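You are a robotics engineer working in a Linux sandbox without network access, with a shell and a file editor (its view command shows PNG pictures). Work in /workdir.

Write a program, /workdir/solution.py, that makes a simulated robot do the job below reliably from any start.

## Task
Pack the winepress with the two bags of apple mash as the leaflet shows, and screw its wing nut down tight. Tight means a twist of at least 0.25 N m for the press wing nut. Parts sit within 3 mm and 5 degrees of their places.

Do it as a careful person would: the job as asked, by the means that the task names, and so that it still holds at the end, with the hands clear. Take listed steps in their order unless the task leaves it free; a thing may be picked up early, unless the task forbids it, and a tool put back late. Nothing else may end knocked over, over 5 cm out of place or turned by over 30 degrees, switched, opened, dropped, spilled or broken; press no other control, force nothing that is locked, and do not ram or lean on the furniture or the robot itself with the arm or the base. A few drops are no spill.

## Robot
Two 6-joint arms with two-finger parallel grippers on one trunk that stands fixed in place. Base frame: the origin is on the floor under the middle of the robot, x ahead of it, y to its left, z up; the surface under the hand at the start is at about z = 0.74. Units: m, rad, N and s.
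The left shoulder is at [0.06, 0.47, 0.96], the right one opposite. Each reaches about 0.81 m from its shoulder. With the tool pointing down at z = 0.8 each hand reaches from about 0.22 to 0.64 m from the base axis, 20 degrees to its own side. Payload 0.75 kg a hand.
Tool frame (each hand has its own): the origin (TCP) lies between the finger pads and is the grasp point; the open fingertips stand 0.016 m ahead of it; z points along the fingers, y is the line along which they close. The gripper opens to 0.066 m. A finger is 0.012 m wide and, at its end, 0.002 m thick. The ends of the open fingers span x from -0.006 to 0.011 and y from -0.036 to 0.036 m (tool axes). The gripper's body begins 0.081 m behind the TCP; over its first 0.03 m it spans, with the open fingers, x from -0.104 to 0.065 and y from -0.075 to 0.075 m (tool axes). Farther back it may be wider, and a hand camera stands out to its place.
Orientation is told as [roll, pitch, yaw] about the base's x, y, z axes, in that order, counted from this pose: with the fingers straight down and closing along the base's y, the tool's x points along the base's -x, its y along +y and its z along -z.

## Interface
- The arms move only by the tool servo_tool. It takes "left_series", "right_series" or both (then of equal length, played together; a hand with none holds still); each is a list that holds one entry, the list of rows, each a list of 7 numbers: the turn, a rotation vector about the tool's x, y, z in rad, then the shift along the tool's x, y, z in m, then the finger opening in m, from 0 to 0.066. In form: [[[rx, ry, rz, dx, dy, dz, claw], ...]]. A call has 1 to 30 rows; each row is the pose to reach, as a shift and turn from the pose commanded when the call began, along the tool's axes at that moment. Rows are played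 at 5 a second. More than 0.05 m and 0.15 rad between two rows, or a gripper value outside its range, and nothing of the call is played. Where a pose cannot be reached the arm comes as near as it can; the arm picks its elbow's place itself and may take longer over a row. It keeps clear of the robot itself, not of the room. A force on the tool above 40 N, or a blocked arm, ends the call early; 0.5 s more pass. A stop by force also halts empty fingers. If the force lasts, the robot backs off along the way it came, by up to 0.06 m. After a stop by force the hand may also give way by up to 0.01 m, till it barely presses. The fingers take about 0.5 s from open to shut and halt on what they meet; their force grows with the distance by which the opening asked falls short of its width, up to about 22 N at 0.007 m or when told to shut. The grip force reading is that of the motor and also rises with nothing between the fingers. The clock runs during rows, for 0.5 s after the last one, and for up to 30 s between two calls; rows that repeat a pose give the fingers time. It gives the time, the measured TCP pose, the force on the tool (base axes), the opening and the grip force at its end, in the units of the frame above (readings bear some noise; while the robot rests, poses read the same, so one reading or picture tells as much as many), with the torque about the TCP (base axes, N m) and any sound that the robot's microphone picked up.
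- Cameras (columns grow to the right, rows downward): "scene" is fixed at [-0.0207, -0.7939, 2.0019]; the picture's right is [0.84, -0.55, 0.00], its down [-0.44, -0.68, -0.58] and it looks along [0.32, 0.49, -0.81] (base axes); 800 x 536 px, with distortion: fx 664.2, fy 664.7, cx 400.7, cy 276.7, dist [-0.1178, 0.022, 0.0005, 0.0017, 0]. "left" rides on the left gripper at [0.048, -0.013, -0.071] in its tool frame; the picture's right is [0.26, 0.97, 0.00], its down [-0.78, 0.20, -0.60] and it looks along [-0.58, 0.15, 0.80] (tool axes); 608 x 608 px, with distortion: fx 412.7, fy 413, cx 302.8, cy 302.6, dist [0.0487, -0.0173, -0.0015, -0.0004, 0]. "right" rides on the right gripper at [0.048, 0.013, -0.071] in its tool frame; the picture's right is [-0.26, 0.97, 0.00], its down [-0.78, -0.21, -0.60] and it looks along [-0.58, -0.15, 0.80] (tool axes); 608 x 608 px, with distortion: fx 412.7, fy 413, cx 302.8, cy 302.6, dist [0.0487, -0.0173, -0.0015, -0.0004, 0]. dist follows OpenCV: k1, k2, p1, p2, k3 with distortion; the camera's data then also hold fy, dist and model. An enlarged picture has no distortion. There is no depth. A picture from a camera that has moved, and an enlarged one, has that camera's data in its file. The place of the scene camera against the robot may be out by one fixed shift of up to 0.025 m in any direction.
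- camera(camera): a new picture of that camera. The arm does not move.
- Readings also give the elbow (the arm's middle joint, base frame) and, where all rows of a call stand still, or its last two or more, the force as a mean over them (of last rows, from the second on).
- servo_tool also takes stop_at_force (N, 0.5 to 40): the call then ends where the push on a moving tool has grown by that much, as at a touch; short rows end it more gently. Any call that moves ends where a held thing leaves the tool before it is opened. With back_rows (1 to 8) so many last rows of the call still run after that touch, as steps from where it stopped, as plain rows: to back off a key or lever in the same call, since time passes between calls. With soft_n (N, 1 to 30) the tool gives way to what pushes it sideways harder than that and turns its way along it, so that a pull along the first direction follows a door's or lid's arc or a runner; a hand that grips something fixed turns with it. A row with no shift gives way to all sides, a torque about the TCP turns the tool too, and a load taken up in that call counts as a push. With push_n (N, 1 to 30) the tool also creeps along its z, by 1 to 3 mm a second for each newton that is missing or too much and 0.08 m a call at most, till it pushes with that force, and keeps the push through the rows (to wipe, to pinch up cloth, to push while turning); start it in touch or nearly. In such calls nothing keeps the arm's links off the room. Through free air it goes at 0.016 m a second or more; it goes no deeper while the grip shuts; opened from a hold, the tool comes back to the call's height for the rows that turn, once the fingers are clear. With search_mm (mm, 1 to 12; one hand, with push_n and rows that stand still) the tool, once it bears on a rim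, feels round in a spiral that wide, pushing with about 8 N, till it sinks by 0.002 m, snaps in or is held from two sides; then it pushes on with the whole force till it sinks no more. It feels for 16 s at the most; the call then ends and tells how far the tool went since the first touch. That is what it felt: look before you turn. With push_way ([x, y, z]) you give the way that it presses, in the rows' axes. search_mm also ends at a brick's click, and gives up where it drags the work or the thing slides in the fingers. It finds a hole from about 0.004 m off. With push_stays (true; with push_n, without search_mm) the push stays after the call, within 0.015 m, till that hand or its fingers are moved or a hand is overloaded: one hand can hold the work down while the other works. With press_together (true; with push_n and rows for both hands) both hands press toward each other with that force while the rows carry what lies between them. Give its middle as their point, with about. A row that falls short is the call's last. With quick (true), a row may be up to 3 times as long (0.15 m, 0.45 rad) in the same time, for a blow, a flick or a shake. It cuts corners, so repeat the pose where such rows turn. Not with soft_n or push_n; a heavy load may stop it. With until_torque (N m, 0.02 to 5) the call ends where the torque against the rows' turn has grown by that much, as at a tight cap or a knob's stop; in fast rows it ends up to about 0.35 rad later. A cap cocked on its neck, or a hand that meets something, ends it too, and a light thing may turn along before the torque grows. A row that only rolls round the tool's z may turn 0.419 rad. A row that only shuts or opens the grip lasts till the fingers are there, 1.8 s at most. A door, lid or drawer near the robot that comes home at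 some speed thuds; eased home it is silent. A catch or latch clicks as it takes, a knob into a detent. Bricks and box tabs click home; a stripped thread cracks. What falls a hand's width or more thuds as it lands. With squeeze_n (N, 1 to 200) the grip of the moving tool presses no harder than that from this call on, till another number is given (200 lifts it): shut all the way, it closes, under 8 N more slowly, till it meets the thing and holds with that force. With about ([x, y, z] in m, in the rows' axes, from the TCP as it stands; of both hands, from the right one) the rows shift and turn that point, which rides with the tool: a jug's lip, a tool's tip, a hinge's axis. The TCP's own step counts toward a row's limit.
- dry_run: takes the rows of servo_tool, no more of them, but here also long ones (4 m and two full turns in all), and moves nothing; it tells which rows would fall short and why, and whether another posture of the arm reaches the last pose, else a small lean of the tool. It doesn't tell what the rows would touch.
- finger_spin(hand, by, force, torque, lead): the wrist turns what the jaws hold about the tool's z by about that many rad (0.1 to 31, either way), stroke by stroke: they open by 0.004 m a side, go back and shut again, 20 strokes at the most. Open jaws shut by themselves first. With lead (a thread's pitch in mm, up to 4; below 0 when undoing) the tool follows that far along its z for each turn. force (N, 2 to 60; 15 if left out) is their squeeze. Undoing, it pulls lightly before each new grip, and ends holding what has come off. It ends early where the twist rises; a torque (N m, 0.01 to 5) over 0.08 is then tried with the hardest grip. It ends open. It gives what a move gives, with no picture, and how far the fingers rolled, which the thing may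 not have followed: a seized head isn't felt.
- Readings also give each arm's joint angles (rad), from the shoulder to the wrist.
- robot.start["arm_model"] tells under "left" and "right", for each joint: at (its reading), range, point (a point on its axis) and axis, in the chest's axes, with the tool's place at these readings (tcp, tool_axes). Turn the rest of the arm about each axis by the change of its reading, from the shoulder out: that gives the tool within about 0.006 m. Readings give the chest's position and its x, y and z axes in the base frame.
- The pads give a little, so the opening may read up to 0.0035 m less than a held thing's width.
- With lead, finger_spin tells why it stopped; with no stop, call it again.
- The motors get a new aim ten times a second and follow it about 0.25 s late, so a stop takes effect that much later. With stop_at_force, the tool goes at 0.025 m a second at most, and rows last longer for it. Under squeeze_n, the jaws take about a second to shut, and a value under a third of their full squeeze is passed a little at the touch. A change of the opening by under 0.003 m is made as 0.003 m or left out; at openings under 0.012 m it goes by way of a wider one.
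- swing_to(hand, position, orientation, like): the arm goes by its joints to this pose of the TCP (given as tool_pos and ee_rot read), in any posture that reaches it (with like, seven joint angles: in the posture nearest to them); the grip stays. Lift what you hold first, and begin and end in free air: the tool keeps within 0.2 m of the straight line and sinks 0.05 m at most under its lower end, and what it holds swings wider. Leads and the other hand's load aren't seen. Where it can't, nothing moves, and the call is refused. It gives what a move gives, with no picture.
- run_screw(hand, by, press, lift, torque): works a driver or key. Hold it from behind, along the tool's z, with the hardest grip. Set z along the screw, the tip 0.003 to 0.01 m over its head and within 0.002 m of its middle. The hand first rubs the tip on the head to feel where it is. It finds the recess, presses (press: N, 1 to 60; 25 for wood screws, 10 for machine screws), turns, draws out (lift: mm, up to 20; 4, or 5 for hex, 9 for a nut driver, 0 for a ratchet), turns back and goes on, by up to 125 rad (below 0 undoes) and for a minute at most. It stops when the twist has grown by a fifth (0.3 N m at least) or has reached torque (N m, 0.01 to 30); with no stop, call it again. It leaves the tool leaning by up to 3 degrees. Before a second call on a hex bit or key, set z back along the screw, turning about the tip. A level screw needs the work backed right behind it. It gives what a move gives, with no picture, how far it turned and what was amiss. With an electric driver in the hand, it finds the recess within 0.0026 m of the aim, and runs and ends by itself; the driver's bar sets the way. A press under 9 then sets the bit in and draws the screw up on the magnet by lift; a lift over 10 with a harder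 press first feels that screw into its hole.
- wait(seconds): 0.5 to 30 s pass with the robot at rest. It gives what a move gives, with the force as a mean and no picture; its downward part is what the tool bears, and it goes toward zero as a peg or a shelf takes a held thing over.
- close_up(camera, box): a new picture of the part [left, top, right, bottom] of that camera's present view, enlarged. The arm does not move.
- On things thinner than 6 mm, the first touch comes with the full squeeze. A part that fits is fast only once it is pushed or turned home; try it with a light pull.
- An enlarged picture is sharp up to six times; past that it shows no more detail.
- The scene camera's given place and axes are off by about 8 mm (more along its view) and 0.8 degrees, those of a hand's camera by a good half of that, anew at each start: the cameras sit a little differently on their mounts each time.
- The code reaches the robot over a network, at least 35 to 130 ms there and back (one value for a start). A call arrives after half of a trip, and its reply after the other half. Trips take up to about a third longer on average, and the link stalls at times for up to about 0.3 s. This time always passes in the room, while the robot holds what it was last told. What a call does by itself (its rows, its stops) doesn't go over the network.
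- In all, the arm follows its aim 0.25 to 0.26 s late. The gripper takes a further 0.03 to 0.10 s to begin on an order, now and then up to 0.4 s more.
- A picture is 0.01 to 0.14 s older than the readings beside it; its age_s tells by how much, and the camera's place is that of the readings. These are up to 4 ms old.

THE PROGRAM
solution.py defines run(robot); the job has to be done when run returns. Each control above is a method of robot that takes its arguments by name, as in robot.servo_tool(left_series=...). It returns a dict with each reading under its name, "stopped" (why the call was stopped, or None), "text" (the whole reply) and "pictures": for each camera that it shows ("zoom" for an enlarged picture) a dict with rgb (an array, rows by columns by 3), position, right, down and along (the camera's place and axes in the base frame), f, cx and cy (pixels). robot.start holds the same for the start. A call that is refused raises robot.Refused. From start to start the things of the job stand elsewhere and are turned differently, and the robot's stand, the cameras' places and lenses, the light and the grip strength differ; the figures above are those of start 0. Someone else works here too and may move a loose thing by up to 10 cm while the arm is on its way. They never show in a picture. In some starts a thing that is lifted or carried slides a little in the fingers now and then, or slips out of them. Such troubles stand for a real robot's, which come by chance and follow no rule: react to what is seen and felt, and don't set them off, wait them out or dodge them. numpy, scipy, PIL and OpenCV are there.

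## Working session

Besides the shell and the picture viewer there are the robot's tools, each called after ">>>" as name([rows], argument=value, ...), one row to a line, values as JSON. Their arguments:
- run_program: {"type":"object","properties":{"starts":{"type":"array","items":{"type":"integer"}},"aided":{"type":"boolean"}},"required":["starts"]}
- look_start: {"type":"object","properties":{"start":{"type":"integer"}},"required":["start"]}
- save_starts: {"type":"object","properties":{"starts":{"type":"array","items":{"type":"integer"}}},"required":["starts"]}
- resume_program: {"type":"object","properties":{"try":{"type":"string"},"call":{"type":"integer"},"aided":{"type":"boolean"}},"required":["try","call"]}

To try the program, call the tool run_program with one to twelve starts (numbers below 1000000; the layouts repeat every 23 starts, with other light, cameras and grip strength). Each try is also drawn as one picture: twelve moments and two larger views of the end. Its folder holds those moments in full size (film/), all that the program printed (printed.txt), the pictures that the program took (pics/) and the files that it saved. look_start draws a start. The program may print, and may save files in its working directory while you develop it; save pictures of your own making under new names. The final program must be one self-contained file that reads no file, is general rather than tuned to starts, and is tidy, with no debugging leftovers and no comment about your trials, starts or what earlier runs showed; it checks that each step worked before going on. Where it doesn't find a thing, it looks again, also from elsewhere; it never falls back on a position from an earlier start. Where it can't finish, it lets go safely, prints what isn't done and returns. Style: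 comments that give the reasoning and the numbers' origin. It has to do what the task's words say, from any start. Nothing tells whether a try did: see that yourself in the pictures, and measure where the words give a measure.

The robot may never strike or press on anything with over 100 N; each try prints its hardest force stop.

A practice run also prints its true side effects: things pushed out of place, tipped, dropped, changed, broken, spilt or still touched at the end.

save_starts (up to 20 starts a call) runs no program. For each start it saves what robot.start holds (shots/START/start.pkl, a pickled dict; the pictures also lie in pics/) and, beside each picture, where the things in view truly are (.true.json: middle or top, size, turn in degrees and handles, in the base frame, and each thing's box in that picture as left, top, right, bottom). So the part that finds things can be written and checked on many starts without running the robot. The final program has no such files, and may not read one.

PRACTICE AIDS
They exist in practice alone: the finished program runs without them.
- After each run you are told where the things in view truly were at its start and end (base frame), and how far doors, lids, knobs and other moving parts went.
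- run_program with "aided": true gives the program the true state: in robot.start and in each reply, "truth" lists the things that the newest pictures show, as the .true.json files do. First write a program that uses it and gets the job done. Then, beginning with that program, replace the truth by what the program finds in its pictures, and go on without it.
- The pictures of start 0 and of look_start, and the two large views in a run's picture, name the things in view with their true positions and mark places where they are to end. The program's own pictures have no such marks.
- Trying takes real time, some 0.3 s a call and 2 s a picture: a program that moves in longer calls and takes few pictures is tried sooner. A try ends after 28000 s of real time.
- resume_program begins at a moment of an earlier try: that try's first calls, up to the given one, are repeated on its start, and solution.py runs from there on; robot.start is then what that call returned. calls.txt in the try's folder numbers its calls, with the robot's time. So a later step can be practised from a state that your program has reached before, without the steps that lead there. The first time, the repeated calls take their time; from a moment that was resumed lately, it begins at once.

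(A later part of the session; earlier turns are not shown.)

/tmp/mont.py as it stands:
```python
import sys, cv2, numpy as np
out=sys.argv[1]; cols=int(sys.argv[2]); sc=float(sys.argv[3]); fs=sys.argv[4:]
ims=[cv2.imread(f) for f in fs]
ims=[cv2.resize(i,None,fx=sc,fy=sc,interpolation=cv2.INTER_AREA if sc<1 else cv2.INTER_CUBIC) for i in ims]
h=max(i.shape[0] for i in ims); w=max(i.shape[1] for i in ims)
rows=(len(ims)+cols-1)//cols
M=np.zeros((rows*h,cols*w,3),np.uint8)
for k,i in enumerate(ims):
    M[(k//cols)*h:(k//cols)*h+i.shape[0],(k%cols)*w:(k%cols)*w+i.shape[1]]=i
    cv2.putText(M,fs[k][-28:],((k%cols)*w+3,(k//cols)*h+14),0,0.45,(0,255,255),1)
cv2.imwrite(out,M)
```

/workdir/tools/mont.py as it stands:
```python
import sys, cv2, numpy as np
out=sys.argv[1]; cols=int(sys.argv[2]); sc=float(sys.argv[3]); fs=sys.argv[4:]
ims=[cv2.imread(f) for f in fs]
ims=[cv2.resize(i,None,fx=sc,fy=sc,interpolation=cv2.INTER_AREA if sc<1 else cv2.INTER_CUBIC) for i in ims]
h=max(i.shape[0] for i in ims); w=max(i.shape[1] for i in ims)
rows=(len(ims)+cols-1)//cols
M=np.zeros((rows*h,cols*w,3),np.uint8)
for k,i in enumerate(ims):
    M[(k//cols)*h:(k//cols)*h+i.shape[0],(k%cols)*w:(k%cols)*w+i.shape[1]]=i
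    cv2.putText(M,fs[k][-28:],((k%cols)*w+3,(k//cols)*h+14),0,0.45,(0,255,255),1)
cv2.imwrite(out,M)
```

>>> run_program(starts=[0,1,3,4,5,6], aided=true)

```text
start 0: the program ran to its end; ended at 1281 s after 969 calls; force stops 0; side effects: none; picture: runs/019_start0/film.png
truly, at the start (base frame, m): apple mash bag middle [0.354, 0.063, 0.774], turned 133.0 degrees; basket half middle [0.536, 0.263, 0.785], turned 139.0 degrees; locking pin middle [0.407, -0.336, 0.768], turned -101.0 degrees; press board middle [0.366, 0.344, 0.755], turned -150.0 degrees; press block middle [0.33, -0.373, 0.751], turned -104.0 degrees; press block middle [0.508, -0.301, 0.751], turned -154.0 degrees; apple mash bag middle [0.468, 0.05, 0.774], turned 68.0 degrees; basket half middle [0.691, -0.431, 0.785], turned 94.0 degrees; locking pin middle [0.397, -0.387, 0.768], turned -101.0 degrees; press board middle [0.358, 0.204, 0.755], turned 5.0 degrees; press block middle [0.582, -0.215, 0.751], turned -136.0 degrees; press block middle [0.686, -0.282, 0.751], turned 172.0 degrees; press wing nut middle [0.341, -0.118, 0.757], turned -118.0 degrees; pin holder middle [0.402, -0.361, 0.755], turned -101.0 degrees
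truly, at the end (base frame, m): basket half middle [0.536, -0.1, 0.841], turned -90.0 degrees; locking pin middle [0.501, -0.176, 0.884], turned 89.0 degrees; press board middle [0.529, -0.1, 0.887], turned -90.0 degrees; press block middle [0.502, -0.128, 0.913], turned 1.0 degrees; press block middle [0.471, -0.1, 0.935], turned 90.0 degrees; apple mash bag middle [0.47, -0.101, 0.838], turned 90.0 degrees; basket half middle [0.465, -0.101, 0.841], turned 91.0 degrees; locking pin middle [0.5, -0.025, 0.884], turned 93.0 degrees; press board middle [0.471, -0.1, 0.887], turned 90.0 degrees; press block middle [0.529, -0.1, 0.935], turned -90.0 degrees; press block middle [0.5, -0.072, 0.913], turned -179.0 degrees; press wing nut middle [0.5, -0.1, 0.974], turned 167.0 degrees
Trying again: the wing nut does not lie in the hand as it should.
Trying again: the right arm was stopped: stopped in row 4 (right hand): the held thing left the tool; the commanded pose is now the measured one.
Trying again: the wing nut is not where it was.
Trying again: the wing nut is not where it was.
Trying again: the wing nut is not where it was.
Trying again: the wing nut is not where it was.
Trying again: the wing nut is not where it was.
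Trying again: the wing nut is not where it was.
Stopping: it did not work out after many tries.
Not done: the wing nut is not tight.

start 1: the program ran to its end; ended at 1362 s after 999 calls; force stops 0; side effects: none; picture: runs/019_start1/film.png
truly, at the start (base frame, m): apple mash bag middle [0.346, 0.088, 0.774], turned 105.0 degrees; basket half middle [0.636, 0.295, 0.785], turned 75.0 degrees; locking pin middle [0.321, -0.141, 0.768], turned -74.0 degrees; press board middle [0.337, 0.265, 0.755], turned -51.0 degrees; press block middle [0.313, -0.429, 0.751], turned -124.0 degrees; press block middle [0.586, -0.325, 0.751], turned -85.0 degrees; apple mash bag middle [0.54, 0.122, 0.774], turned -48.0 degrees; basket half middle [0.597, -0.14, 0.785], turned 74.0 degrees; locking pin middle [0.336, -0.191, 0.768], turned -74.0 degrees; press board middle [0.462, 0.316, 0.755], turned -68.0 degrees; press block middle [0.47, -0.283, 0.751], turned -1.0 degrees; press block middle [0.506, -0.38, 0.751], turned 98.0 degrees; press wing nut middle [0.452, -0.201, 0.757], turned 20.0 degrees; pin holder middle [0.328, -0.166, 0.755], turned -74.0 degrees
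truly, at the end (base frame, m): apple mash bag middle [0.421, -0.049, 0.838], turned 90.0 degrees; basket half middle [0.487, -0.048, 0.841], turned -90.0 degrees; locking pin middle [0.452, -0.124, 0.884], turned -87.0 degrees; press board middle [0.477, -0.048, 0.887], turned -89.0 degrees; press block middle [0.452, -0.02, 0.913], turned -1.0 degrees; press block middle [0.451, -0.077, 0.913], turned -180.0 degrees; basket half middle [0.416, -0.05, 0.841], turned 91.0 degrees; locking pin middle [0.451, 0.027, 0.884], turned -85.0 degrees; press board middle [0.423, -0.05, 0.887], turned 91.0 degrees; press block middle [0.48, -0.049, 0.935], turned -90.0 degrees; press block middle [0.423, -0.049, 0.935], turned -91.0 degrees; press wing nut middle [0.45, -0.05, 0.963], turned 45.0 degrees; pin holder middle [0.327, -0.165, 0.755], turned -73.0 degrees
The wing nut is tight, at about 0.44 N m.

start 3: the program ran to its end; ended at 1323 s after 985 calls; force stops 0; side effects: cider nut is still touched; picture: runs/019_start3/film.png
truly, at the start (base frame, m): apple mash bag middle [0.602, 0.038, 0.774], turned 142.0 degrees; basket half middle [0.687, 0.254, 0.785], turned -19.0 degrees; locking pin middle [0.381, -0.305, 0.768], turned -72.0 degrees; press board middle [0.45, 0.258, 0.755], turned 169.0 degrees; press block middle [0.306, -0.361, 0.751], turned 86.0 degrees; press block middle [0.509, -0.523, 0.751], turned -176.0 degrees; apple mash bag middle [0.348, -0.115, 0.774], turned 72.0 degrees; basket half middle [0.609, -0.215, 0.785], turned -91.0 degrees; locking pin middle [0.397, -0.355, 0.768], turned -72.0 degrees; press board middle [0.372, 0.089, 0.755], turned 74.0 degrees; press block middle [0.42, -0.464, 0.751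], turned 175.0 degrees; press block middle [0.654, -0.386, 0.751], turned -112.0 degrees; press wing nut middle [0.507, -0.305, 0.757], turned -98.0 degrees; pin holder middle [0.389, -0.33, 0.755], turned -72.0 degrees
truly, at the end (base frame, m): basket half middle [0.465, -0.099, 0.841], turned 91.0 degrees; locking pin middle [0.5, -0.023, 0.884], turned 90.0 degrees; press board middle [0.53, -0.099, 0.887], turned -90.0 degrees; press block middle [0.472, -0.099, 0.935], turned -90.0 degrees; press block middle [0.502, -0.127, 0.913], turned 1.0 degrees; apple mash bag middle [0.471, -0.1, 0.838], turned 89.0 degrees; basket half middle [0.535, -0.099, 0.841], turned -89.0 degrees; locking pin middle [0.501, -0.174, 0.884], turned 90.0 degrees; press board middle [0.471, -0.099, 0.887], turned 91.0 degrees; press block middle [0.501, -0.072, 0.913], turned 0.0 degrees; press block middle [0.529, -0.099, 0.935], turned -90.0 degrees; press wing nut middle [0.508, -0.094, 1.158], turned -120.0 degrees
Trying again: the right arm was stopped: stopped in row 8 (right hand): the held thing left the tool; the commanded pose is now the measured one.
Trying again: the right arm was stopped: stopped in row 14 (right hand): the held thing left the tool; the commanded pose is now the measured one.
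Trying again: the wing nut does not go home.
Trying again: no free spot for the wing nut.
Trying again: no free spot for the wing nut.
Trying again: no free spot for the wing nut.
Trying again: no free spot for the wing nut.
Trying again: no free spot for the wing nut.
Trying again: no free spot for the wing nut.
Trying again: no free spot for the wing nut.
Trying again: no free spot for the wing nut.
Trying again: no free spot for the wing nut.
Trying again: no free spot for the wing nut.
Trying again: no free spot for the wing nut.
Trying again: no free spot for the wing nut.
Trying again: no free spot for the wing nut.
Trying again: no free spot for the wing nut.
Trying again: no free spot for the wing nut.
Stopping: it did not work out after many tries.
Could not draw back: no free spot for the wing nut.
Not done: the wing nut is not tight.

start 4: the program ran to its end; ended at 635 s after 331 calls; force stops 0; side effects: none; picture: runs/019_start4/film.png
truly, at the start (base frame, m): apple mash bag middle [0.337, 0.039, 0.774], turned 159.0 degrees; basket half middle [0.589, -0.053, 0.785], turned -66.0 degrees; locking pin middle [0.331, -0.259, 0.768], turned -107.0 degrees; press board middle [0.545, 0.103, 0.755], turned -23.0 degrees; press block middle [0.51, -0.582, 0.751], turned 40.0 degrees; press block middle [0.647, -0.42, 0.751], turned -102.0 degrees; apple mash bag middle [0.287, 0.211, 0.774], turned -90.0 degrees; basket half middle [0.55, -0.395, 0.785], turned 90.0 degrees; locking pin middle [0.316, -0.308, 0.768], turned -107.0 degrees; press board middle [0.568, 0.245, 0.755], turned 71.0 degrees; press block middle [0.376, -0.544, 0.751], turned -84.0 degrees; press block middle [0.307, -0.468, 0.751], turned 53.0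 degrees; press wing nut middle [0.459, -0.325, 0.757], turned 79.0 degrees; pin holder middle [0.323, -0.284, 0.755], turned -107.0 degrees
truly, at the end (base frame, m): apple mash bag middle [0.481, -0.152, 0.838], turned -89.0 degrees; basket half middle [0.589, -0.053, 0.785], turned -66.0 degrees; locking pin middle [0.331, -0.259, 0.768], turned -107.0 degrees; press board middle [0.551, 0.104, 0.755], turned -24.0 degrees; press block middle [0.51, -0.582, 0.751], turned 40.0 degrees; press block middle [0.647, -0.42, 0.751], turned -102.0 degrees; apple mash bag middle [0.429, 0.076, 0.762], turned -170.0 degrees; basket half middle [0.55, -0.395, 0.785], turned 90.0 degrees; locking pin middle [0.316, -0.308, 0.768], turned -107.0 degrees; press board middle [0.568, 0.245, 0.755], turned 71.0 degrees; press block middle [0.376, -0.544, 0.751], turned -84.0 degrees; press block middle [0.307, -0.468, 0.751], turned 53.0 degrees; press wing nut middle [0.459, -0.325, 0.757], turned 79.0 degrees; pin holder middle [0.323, -0.284, 0.755], turned -107.0 degrees
Trying again: the left arm was stopped: stopped in row 9 (left hand): the held thing left the tool; the commanded pose is now the measured one.
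Trying again: the bag is not where it was.
Trying again: the bag is not where it was.
Trying again: the bag is not where it was.
Trying again: no bag is in sight.
Trying again: the bag is not where it was.
Trying again: the bag is not where it was.
Trying again: the bag is not where it was.
Stopping: it did not work out after many tries.
Not done: a bag is not in its place.
Not done: a basket half is not in its place.
Not done: a basket half is not in its place.
Not done: a pin is not in its place.
Not done: a pin is not in its place.
Not done: a board is not in its place.
Not done: a board is not in its place.
Not done: a block is not in its place.
Not done: a block is not in its place.
Not done: a block is not in its place.
Not done: a block is not in its place.
Not done: the wing nut is not tight.

start 5: the program ran to its end; ended at 1196 s after 930 calls; force stops 0; side effects: none; picture: runs/019_start5/film.png
truly, at the start (base frame, m): apple mash bag middle [0.393, 0.115, 0.774], turned -157.0 degrees; basket half middle [0.508, 0.254, 0.785], turned 29.0 degrees; locking pin middle [0.342, -0.1, 0.768], turned -81.0 degrees; press board middle [0.351, 0.393, 0.755], turned 140.0 degrees; press block middle [0.323, -0.421, 0.751], turned -102.0 degrees; press block middle [0.407, -0.398, 0.751], turned 16.0 degrees; apple mash bag middle [0.34, 0.214, 0.774], turned 166.0 degrees; basket half middle [0.622, -0.002, 0.785], turned -97.0 degrees; locking pin middle [0.35, -0.151, 0.768], turned -81.0 degrees; press board middle [0.646, 0.406, 0.755], turned 113.0 degrees; press block middle [0.443, -0.288, 0.751], turned 180.0 degrees; press block middle [0.563, -0.431, 0.751], turned 127.0 degrees; press wing nut middle [0.729, -0.328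, 0.757], turned 75.0 degrees; pin holder middle [0.346, -0.125, 0.755], turned -81.0 degrees
truly, at the end (base frame, m): apple mash bag middle [0.471, 0.0, 0.838], turned 88.0 degrees; basket half middle [0.466, 0.0, 0.841], turned 90.0 degrees; locking pin middle [0.502, 0.074, 0.884], turned -89.0 degrees; press board middle [0.53, 0.001, 0.887], turned -90.0 degrees; press block middle [0.475, 0.001, 0.935], turned 89.0 degrees; press block middle [0.502, -0.029, 0.913], turned 180.0 degrees; basket half middle [0.537, 0.0, 0.841], turned -90.0 degrees; locking pin middle [0.501, -0.076, 0.884], turned 90.0 degrees; press board middle [0.474, -0.002, 0.887], turned 90.0 degrees; press block middle [0.53, -0.002, 0.935], turned -90.0 degrees; press block middle [0.501, 0.027, 0.913], turned 180.0 degrees; press wing nut middle [0.5, 0.0, 0.973], turned -89.0 degrees; pin holder middle [0.346, -0.125, 0.755], turned -82.0 degrees
Trying again: the right arm was stopped: stopped in row 5 (right hand): the arm was blocked; the commanded pose is now the measured one.
Trying again: the right arm was stopped: stopped in row 5 (right hand): the arm was blocked; the commanded pose is now the measured one.
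Trying again: no hand reaches all round the wing nut.
Trying again: no hand reaches all round the wing nut.
Trying again: no hand reaches all round the wing nut.
Trying again: no hand reaches all round the wing nut.
Stopping: it did not work out after many tries.
Not done: the wing nut is not tight.

start 6: the program ran to its end; ended at 1486 s after 1101 calls; force stops 0; side effects: none; picture: runs/019_start6/film.png
truly, at the start (base frame, m): apple mash bag middle [0.412, -0.059, 0.774], turned -4.0 degrees; basket half middle [0.569, 0.131, 0.785], turned 74.0 degrees; locking pin middle [0.405, -0.207, 0.768], turned -102.0 degrees; press board middle [0.392, 0.067, 0.755], turned -95.0 degrees; press block middle [0.369, -0.35, 0.751], turned -110.0 degrees; press block middle [0.716, -0.208, 0.751], turned -120.0 degrees; apple mash bag middle [0.713, 0.318, 0.774], turned -169.0 degrees; basket half middle [0.574, -0.441, 0.785], turned 91.0 degrees; locking pin middle [0.395, -0.258, 0.768], turned -102.0 degrees; press board middle [0.433, 0.247, 0.755], turned -170.0 degrees; press block middle [0.486, -0.532, 0.751], turned -101.0 degrees; press block middle [0.452, -0.406, 0.751], turned -139.0 degrees; press wing nut middle [0.54, -0.233, 0.757], turned -179.0 degrees; pin holder middle [0.4, -0.233, 0.755], turned -102.0 degrees
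truly, at the end (base frame, m): apple mash bag middle [0.521, -0.1, 0.838], turned 90.0 degrees; basket half middle [0.588, -0.098, 0.841], turned -90.0 degrees; locking pin middle [0.552, -0.174, 0.884], turned 96.0 degrees; press board middle [0.582, -0.098, 0.887], turned -89.0 degrees; press block middle [0.553, -0.072, 0.913], turned 180.0 degrees; press block middle [0.578, -0.1, 0.935], turned -92.0 degrees; basket half middle [0.516, -0.1, 0.841], turned 90.0 degrees; locking pin middle [0.552, -0.023, 0.884], turned 94.0 degrees; press board middle [0.524, -0.098, 0.887], turned 89.0 degrees; press block middle [0.551, -0.126, 0.913], turned 179.0 degrees; press block middle [0.521, -0.099, 0.935], turned 89.0 degrees; press wing nut middle [0.55, -0.1, 0.963], turned -148.0 degrees
Trying again: the basket half is not where it was.
The wing nut is tight, at about 0.45 N m.
```

```bash
cd /workdir; for s in 0 1 3 4 5 6; do echo "== $s"; grep -E "TROUBLE|SOUND|FINAL|NUT|done|Error" runs/019_start$s/log.txt | uniq -f3 | cut -c1-330 | head -12; done
```

```text
== 0
[892 1178] TROUBLE f476 the wing nut does not lie in the hand as it should
[894 1181] TROUBLE f476 the right arm was stopped: stopped in row 4 (right hand): the held thing left the tool; the commanded pose is now the measured one
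[905 1194] TROUBLE f485 the wing nut is not where it was
[916 1209] TROUBLE f494 the wing nut is not where it was
[927 1225] TROUBLE f503 the wing nut is not where it was
[938 1240] TROUBLE f512 the wing nut is not where it was
[949 1256] TROUBLE f521 the wing nut is not where it was
[960 1271] TROUBLE f530 the wing nut is not where it was
[968 1280] TROUBLE f538 it did not work out after many tries
[969 1280] FINAL boa<0.5 0 0 | 0> boa<0.5 -0 0 | 0> bag<-1 -1 0 | 1> bas<-0.5 1 0 | 1> blo<0 -1 0 | 0> blo<0 -0 0 | 1> bag<-1 1 0 | 0> blo<0 -1 0 | 0> bas<0.5 0 0 | 0> blo<-2 -0 0 | 1> pin<1 -0.5 -0 | -1> pin<0 -0.5 -0 | 3>
[969 1280] done real 738 cpu 85
== 1
[891 1170] NUT f411 right lean 28 291 0.79 z 217.6 yaw -15 [(0.957, -15.0, 0)]
[997 1358] NUT f424 right lean 28 276 0.85 z 207.7 yaw 46 [(0.946, 45.0, 0)]
[999 1362] FINAL win<0 -0 -11 | 0> bag<-2 0 0 | -1> bag<-2 -1 0 | 0> boa<-1.5 -0 0 | 1> boa<-1.5 2 0 | 1> blo<1 1 0 | 0> bas<1.5 2 0 | 0> blo<-1 1 0 | -1> blo<-2 -2 0 | -1> blo<-1 2 0 | 0> bas<-1.5 -0 0 | 1> pin<-1 -1.5 -0 | 5> pin<-2 -1.5 0 | 3>
[999 1362] done real 719 cpu 64
== 3
[347 487] TROUBLE disturbed
[411 569] TROUBLE f251 the right arm was stopped: stopped in row 8 (right hand): the held thing left the tool; the commanded pose is now the measured one
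[825 1066] SOUND heard: thud
[825 1066] TROUBLE f440 the right arm was stopped: stopped in row 14 (right hand): the held thing left the tool; the commanded pose is now the measured one
[942 1204] TROUBLE f502 the wing nut does not go home
[945 1208] TROUBLE f503 no free spot for the wing nut
[948 1216] TROUBLE f504 no free spot for the wing nut
[951 1223] TROUBLE f505 no free spot for the wing nut
[954 1231] TROUBLE f506 no free spot for the wing nut
[957 1239] TROUBLE f507 no free spot for the wing nut
[960 1247] TROUBLE f508 no free spot for the wing nut
[963 1255] TROUBLE f509 no free spot for the wing nut
== 4
[133 242] SOUND heard: thud
[133 242] TROUBLE f87 the left arm was stopped: stopped in row 9 (left hand): the held thing left the tool; the commanded pose is now the measured one
[160 297] TROUBLE f176 the bag is not where it was
[185 347] TROUBLE f261 the bag is not where it was
[211 400] TROUBLE f352 the bag is not where it was
[256 492] TROUBLE f466 no bag is in sight
[276 526] TROUBLE f544 the bag is not where it was
[303 580] TROUBLE f635 the bag is not where it was
[327 627] TROUBLE f728 the bag is not where it was
[327 627] TROUBLE f728 it did not work out after many tries
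[331 634] FINAL bag<0 -2 0 | 1>
[331 634] done real 423 cpu 147
== 5
[755 985] TROUBLE f366 the right arm was stopped: stopped in row 5 (right hand): the arm was blocked; the commanded pose is now the measured one
[760 992] TROUBLE f370 the right arm was stopped: stopped in row 5 (right hand): the arm was blocked; the commanded pose is now the measured one
[908 1182] TROUBLE f458 no hand reaches all round the wing nut
[914 1186] TROUBLE f468 no hand reaches all round the wing nut
[919 1186] TROUBLE f478 no hand reaches all round the wing nut
[924 1186] TROUBLE f488 no hand reaches all round the wing nut
[929 1186] TROUBLE f498 it did not work out after many tries
[930 1186] FINAL boa<-2.5 2 0 | 0> boa<1.5 1 0 | 0> bag<-2 0 -0 | -2> blo<-2 -2 0 | -0> blo<-2 1 -0 | 0> blo<-1 1 0 | -0> bas<1.5 0 0 | 0> bag<-1 2 0 | 0> blo<-1 3 -0 | -1> bas<-1.5 -0 0 | 0> pin<1 -0.5 0 | -0> pin<-2 1.5 0 | 1> win<-0 0 -1 | 1>
[930 1186] done real 685 cpu 79
== 6
[289 426] TROUBLE f150 the basket half is not where it was
[998 1296] NUT f499 right lean 32 247 0.85 z 218.0 yaw -14 [(0.957, 167.0, 0)]
[1099 1482] NUT f512 right lean 32 187 0.82 z 207.1 yaw 32 [(0.946, -148.0, 0)]
[1101 1486] FINAL bag<-1 1 0 | 0> bas<-1.5 -0 0 | 0> bag<-2 -0 0 | 0> boa<3.5 2 0 | 1> blo<3 0 0 | -0> bas<2.5 2 0 | 0> blo<-1 -1 0 | -1> boa<-2.5 -2 0 | -1> blo<1 2 0 | -1> win<1.4 0.4 3 | 29>tilt4 blo<0 -0 0 | -2> pin<2 1.5 -0 | 6> pin<2 1.5 0 | 4>
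[1101 1486] done real 768 cpu 75
```

```bash
cd /workdir && grep -B9 -A3 "TROUBLE f476 the wing" runs/019_start0/log.txt | cut -c1-190; echo; grep -B6 "TROUBLE f251\|TROUBLE f440" runs/019_start3/log.txt | cut -c1-190;  grep -B12 "TROUBLE f502" runs/019_start3/log.txt | cut -c1-190; echo; grep -B8 "TROUBLE f87" runs/019_start4/log.txt | cut -c1-190; echo; grep -B8 "TROUBLE f366" runs/019_start5/log.txt | cut -c1-190
```

```text
[860 1133]   load f457 True 0.89 slid <-3.4 1.2 0.2 | -0.3 18.2 -0.8> err (3.2 -0.8 3.0 | -1.3 t2.2) f456 145 0.85 fix [0.1 0.3 0.7] 0.35 w 30.2 F [-8.6 -6.4  8.2]
[863 1140]   load f462 True 0.93 slid <-5.1 1.3 1.5 | -0.9 19.1 -0.7> err (3.0 -0.8 2.5 | -0.6 t0.9) f458 145 0.85 fix [ 0.9 -0.5  1.2] 0.42 w 30.2 F [-8.5 -7.6 11. ]
[874 1160] PUT f466 wing nut True 467 0.92 <-2.7 0.8 0.3 | -0.0 -0.0 2.2> TRUE <-0.0 0.0 0.0 | 2.0> real 661
[874 1160] checkpoint 874
[875 1160] PICK wing nut right [ 0.51 -0.1   0.97] site [ 0.  0. 22.] lean 28 
[877 1162]   locate f468 wing nut 199 0.90 err (4.6 -0.1 3.6 | 0.1 t0.1)
[883 1168]   locate f470 wing nut 439 0.91 err (4.5 -0.1 3.1 | -0.0 t0.3)
[889 1174]   locate f472 wing nut 709 0.91 err (4.1 -0.2 2.3 | 0.0 t0.3)
[892 1178]   load f476 False 0.85 slid <0.0 -0.0 0.0 | 0.0 0.0 0.0> err (6.1 -0.4 16.3 | -14.9 t0.9) f471 186 0.89 fix [ 0.8 -0.4 -0.7] 0.21 w 30.2 F [ -2.7  -2.6 -12.8]
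[892 1178] TROUBLE f476 the wing nut does not lie in the hand as it should
[894 1181] STOPPED servo_tool stopped in row 4 (right hand): the held thing left the tool; the commanded pose is now the measured one
[894 1181] TROUBLE f476 the right arm was stopped: stopped in row 4 (right hand): the held thing left the tool; the commanded pose is now the measured one
[902 1187] survey f484 press [ 0.51 -0.1 ] 0.1 area [ 0.28  1.04 -0.79  0.57] cpu 75

[397 549] checkpoint 397
[398 549] PICK pin right [ 0.41 -0.33  0.77] site [ 0.  0. 13.] lean 36 
[401 558]   locate f249 pin 45 0.91 err (-0.6 -1.2 -1.2 | -0.1 t0.8)
[403 560]   locate f250 pin 91 0.98 err (-1.4 -1.4 -3.3 | -0.2 t0.8)
[409 565]   locate f251 pin 156 0.98 err (0.0 -1.6 -2.3 | -0.2 t0.8)
[411 569] STOPPED servo_tool stopped in row 8 (right hand): the held thing left the tool; the commanded pose is now the measured one
[411 569] TROUBLE f251 the right arm was stopped: stopped in row 8 (right hand): the held thing left the tool; the commanded pose is now the measured one
--
[809 1047]   locate f437 block 78 1.00 err (-0.4 0.5 0.6 | 0.3 t0.0)
[815 1053]   locate f438 block 179 1.00 err (-0.0 0.6 1.0 | 0.2 t0.1)
[821 1059]   locate f439 block 309 1.00 err (-0.0 0.5 0.7 | 0.2 t0.1)
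[824 1062]   load f440 True 0.95 slid <-0.6 -0.2 0.2 | 0.1 -0.2 -0.1> err (0.4 1.3 0.9 | 0.1 t0.5) f434 676 0.83 fix [-0.5 -1.1 -2.9] 0.15 w 22.8 F [ 4.1 -0.7 -2.3]
[825 1066] SOUND heard: thud
[825 1066] STOPPED servo_tool stopped in row 14 (right hand): the held thing left the tool; the commanded pose is now the measured one
[825 1066] TROUBLE f440 the right arm was stopped: stopped in row 14 (right hand): the held thing left the tool; the commanded pose is now the measured one
[903 1156]   load f472 True 0.89 slid <0.0 0.6 -0.0 | -0.1 0.3 -0.1> err (3.7 0.1 4.7 | -0.4 t1.6) f466 703 0.81 fix [-1.  -0.5 -2.7] 0.37 w 30.2 F [ 0.   0.3 -7.2]
[907 1163]   load f474 True 0.87 slid <-0.0 0.6 -0.1 | 0.1 0.3 -0.1> err (3.3 0.4 3.4 | -0.3 t0.2) f473 141 0.89 fix [ 1.  -0.2 -1.5] 0.26 w 30.2 F [ 0.  -0.2 -3.2]
[911 1166]   load f476 True 0.88 slid <-0.0 0.6 -0.2 | 0.1 0.2 -0.1> err (3.3 -0.1 2.5 | -0.4 t0.1) f475 147 0.93 fix [ 0.5 -0.5 -1.7] 0.32 w 30.2 F [ 5.5  4.5 -1.7]
[911 1166]  guided <-1.0 0.3 -0.5 | 0.1 -0.0 -0.4> true <2.2 0.1 -3.0 | 0.0>tilt1
[917 1172]   load f478 True 0.87 slid <-0.1 0.6 -0.1 | 0.2 0.8 -0.2> err (3.1 0.2 2.3 | -0.1 t0.5) f477 194 0.97 fix [ 0.7 -0.5 -1.2] 0.35 w 30.2 F [-6.7 -5.4  3. ]
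[923 1176]   load f483 True 0.89 slid <-0.8 0.6 -0.1 | -0.1 4.8 -0.2> err (3.0 -0.4 1.8 | 0.1 t4.9) f479 225 0.91 fix [ 0.9 -0.4 -1.1] 0.30 w 30.2 F [-0.5 -0.4 -4.7]
[929 1182]   load f488 True 0.94 slid <-1.7 0.8 0.1 | -0.2 11.9 -0.8> err (4.0 -0.8 3.6 | -0.1 t5.1) f484 89 0.85 fix [ 1.1 -0.5 -1. ] 0.15 w 30.2 F [ 1.3  1.  -5.2]
[929 1182]  guided <5.0 -0.9 14.6 | -1.4 4.9 -0.1> true <9.1 -1.7 11.0 | 0.0>tilt4
[933 1187]   load f490 True 0.95 slid <-1.9 0.8 -0.1 | -0.4 13.7 -0.7> err (4.2 -0.7 3.0 | -0.6 t0.5) f489 97 0.94 fix [ 0.7 -0.6 -0.6] 0.14 w 30.2 F [ 0.  -2.4  9.3]
[936 1192]   load f495 True 0.95 slid <-1.9 0.8 0.0 | -0.4 15.6 -0.6> err (3.4 -0.7 2.1 | -0.5 t0.7) f491 97 0.97 fix [ 0.5 -0.1 -0.6] 0.11 w 30.2 F [-0.4 -2.3  8.2]
[939 1198]   load f497 True 0.95 slid <-1.9 0.9 0.1 | -0.4 15.7 -0.6> err (3.7 -0.0 2.4 | -0.3 t0.8) f496 100 0.97 fix [ 0.3 -0.1 -0.6] 0.10 w 30.2 F [-1.1 -2.6  5.9]
[942 1204]   load f502 True 0.88 slid <-3.3 0.8 0.2 | 0.2 26.6 -0.7> err (3.1 -0.4 1.7 | -0.9 t10.3) f498 111 0.95 fix [ 0.4 -0.2 -0.9] 0.15 w 30.2 F [-3.7 -4.1  7. ]
[942 1204] TROUBLE f502 the wing nut does not go home

[119 215] checkpoint 119
[120 215] PICK bag left [0.29 0.2  0.77] site [ 30. -16.  56.] lean 44 
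[125 232]   locate f84 bag 65 0.98 err (0.7 -2.2 1.6 | -0.3 t0.2)
[127 234]   locate f85 bag 136 0.99 err (0.8 -2.2 1.9 | -0.4 t0.4)
[129 236]   locate f86 bag 217 0.99 err (0.8 -1.7 1.8 | -0.4 t0.8)
[132 239]   load f87 True 0.95 slid <0.1 -0.0 0.1 | -0.0 -0.9 0.8> err (0.4 -2.5 2.1 | 0.5 t1.3) f81 511 0.81 fix [ 0.1  0.9 -0.6] 0.27 w 42.6 F [ 1.2 -0.1 -3.7]
[133 242] SOUND heard: thud
[133 242] STOPPED servo_tool stopped in row 9 (left hand): the held thing left the tool; the commanded pose is now the measured one
[133 242] TROUBLE f87 the left arm was stopped: stopped in row 9 (left hand): the held thing left the tool; the commanded pose is now the measured one

[735 960] PUT f359 block True 205 0.98 <-1.0 -0.8 -0.1 | -0.0 0.0 0.1> TRUE <-2.0 -2.0 0.0 | -0.0> real 531
[735 960] checkpoint 735
[736 960] PICK wing nut right [ 0.71 -0.33  0.76] site [ 0.  0. 22.] lean 44 
[739 968]   locate f360 wing nut 220 0.90 err (-3.5 3.6 1.9 | -0.8 t0.2)
[745 974]   locate f361 wing nut 489 0.88 err (-3.4 3.1 1.5 | -1.0 t0.3)
[751 980]   locate f362 wing nut 778 0.82 err (-3.2 3.1 1.1 | -0.6 t0.2)
[754 983]   load f366 True 0.74 slid <-0.1 0.4 0.3 | -0.1 -2.5 0.7> err (-3.6 2.1 0.6 | 3.5 t2.1) f357 662 0.74 fix [-1.6  1.6 -1.2] 0.14 w 31.2 F [10.1  0.8 -8. ]
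[755 985] STOPPED servo_tool stopped in row 5 (right hand): the arm was blocked; the commanded pose is now the measured one
[755 985] TROUBLE f366 the right arm was stopped: stopped in row 5 (right hand): the arm was blocked; the commanded pose is now the measured one
```

```bash
cd /workdir && ls runs/019_start0/pics | sed -n '100,104p'; du -sh runs; grep -A3 "TROUBLE disturbed" runs/019_start3/log.txt | cut -c1-150;  python3 tools/mont.py /tmp/m.png 2 1 runs/019_start0/f0468.jpg runs/019_start5/f0361.jpg runs/019_start3/f0473.jpg runs/019_start6/f0512.jpg
```

```text
120_right.png
125_right.json
125_right.png
127_right.json
127_right.png
1.9G	runs
[347 487] TROUBLE disturbed
[353 494] survey f227 press [ 0.52 -0.12] 0.1 area [ 0.31  1.04 -0.8   0.54] cpu 39
[353 494]     basket half [ 0.49 -0.13  0.84] (0.5 -0.4 0.0 | -0.1 t0.0)
[353 494]     bag [ 0.56 -0.13  0.84] (0.8 -0.5 0.0 | -0.6 t0.0)
```

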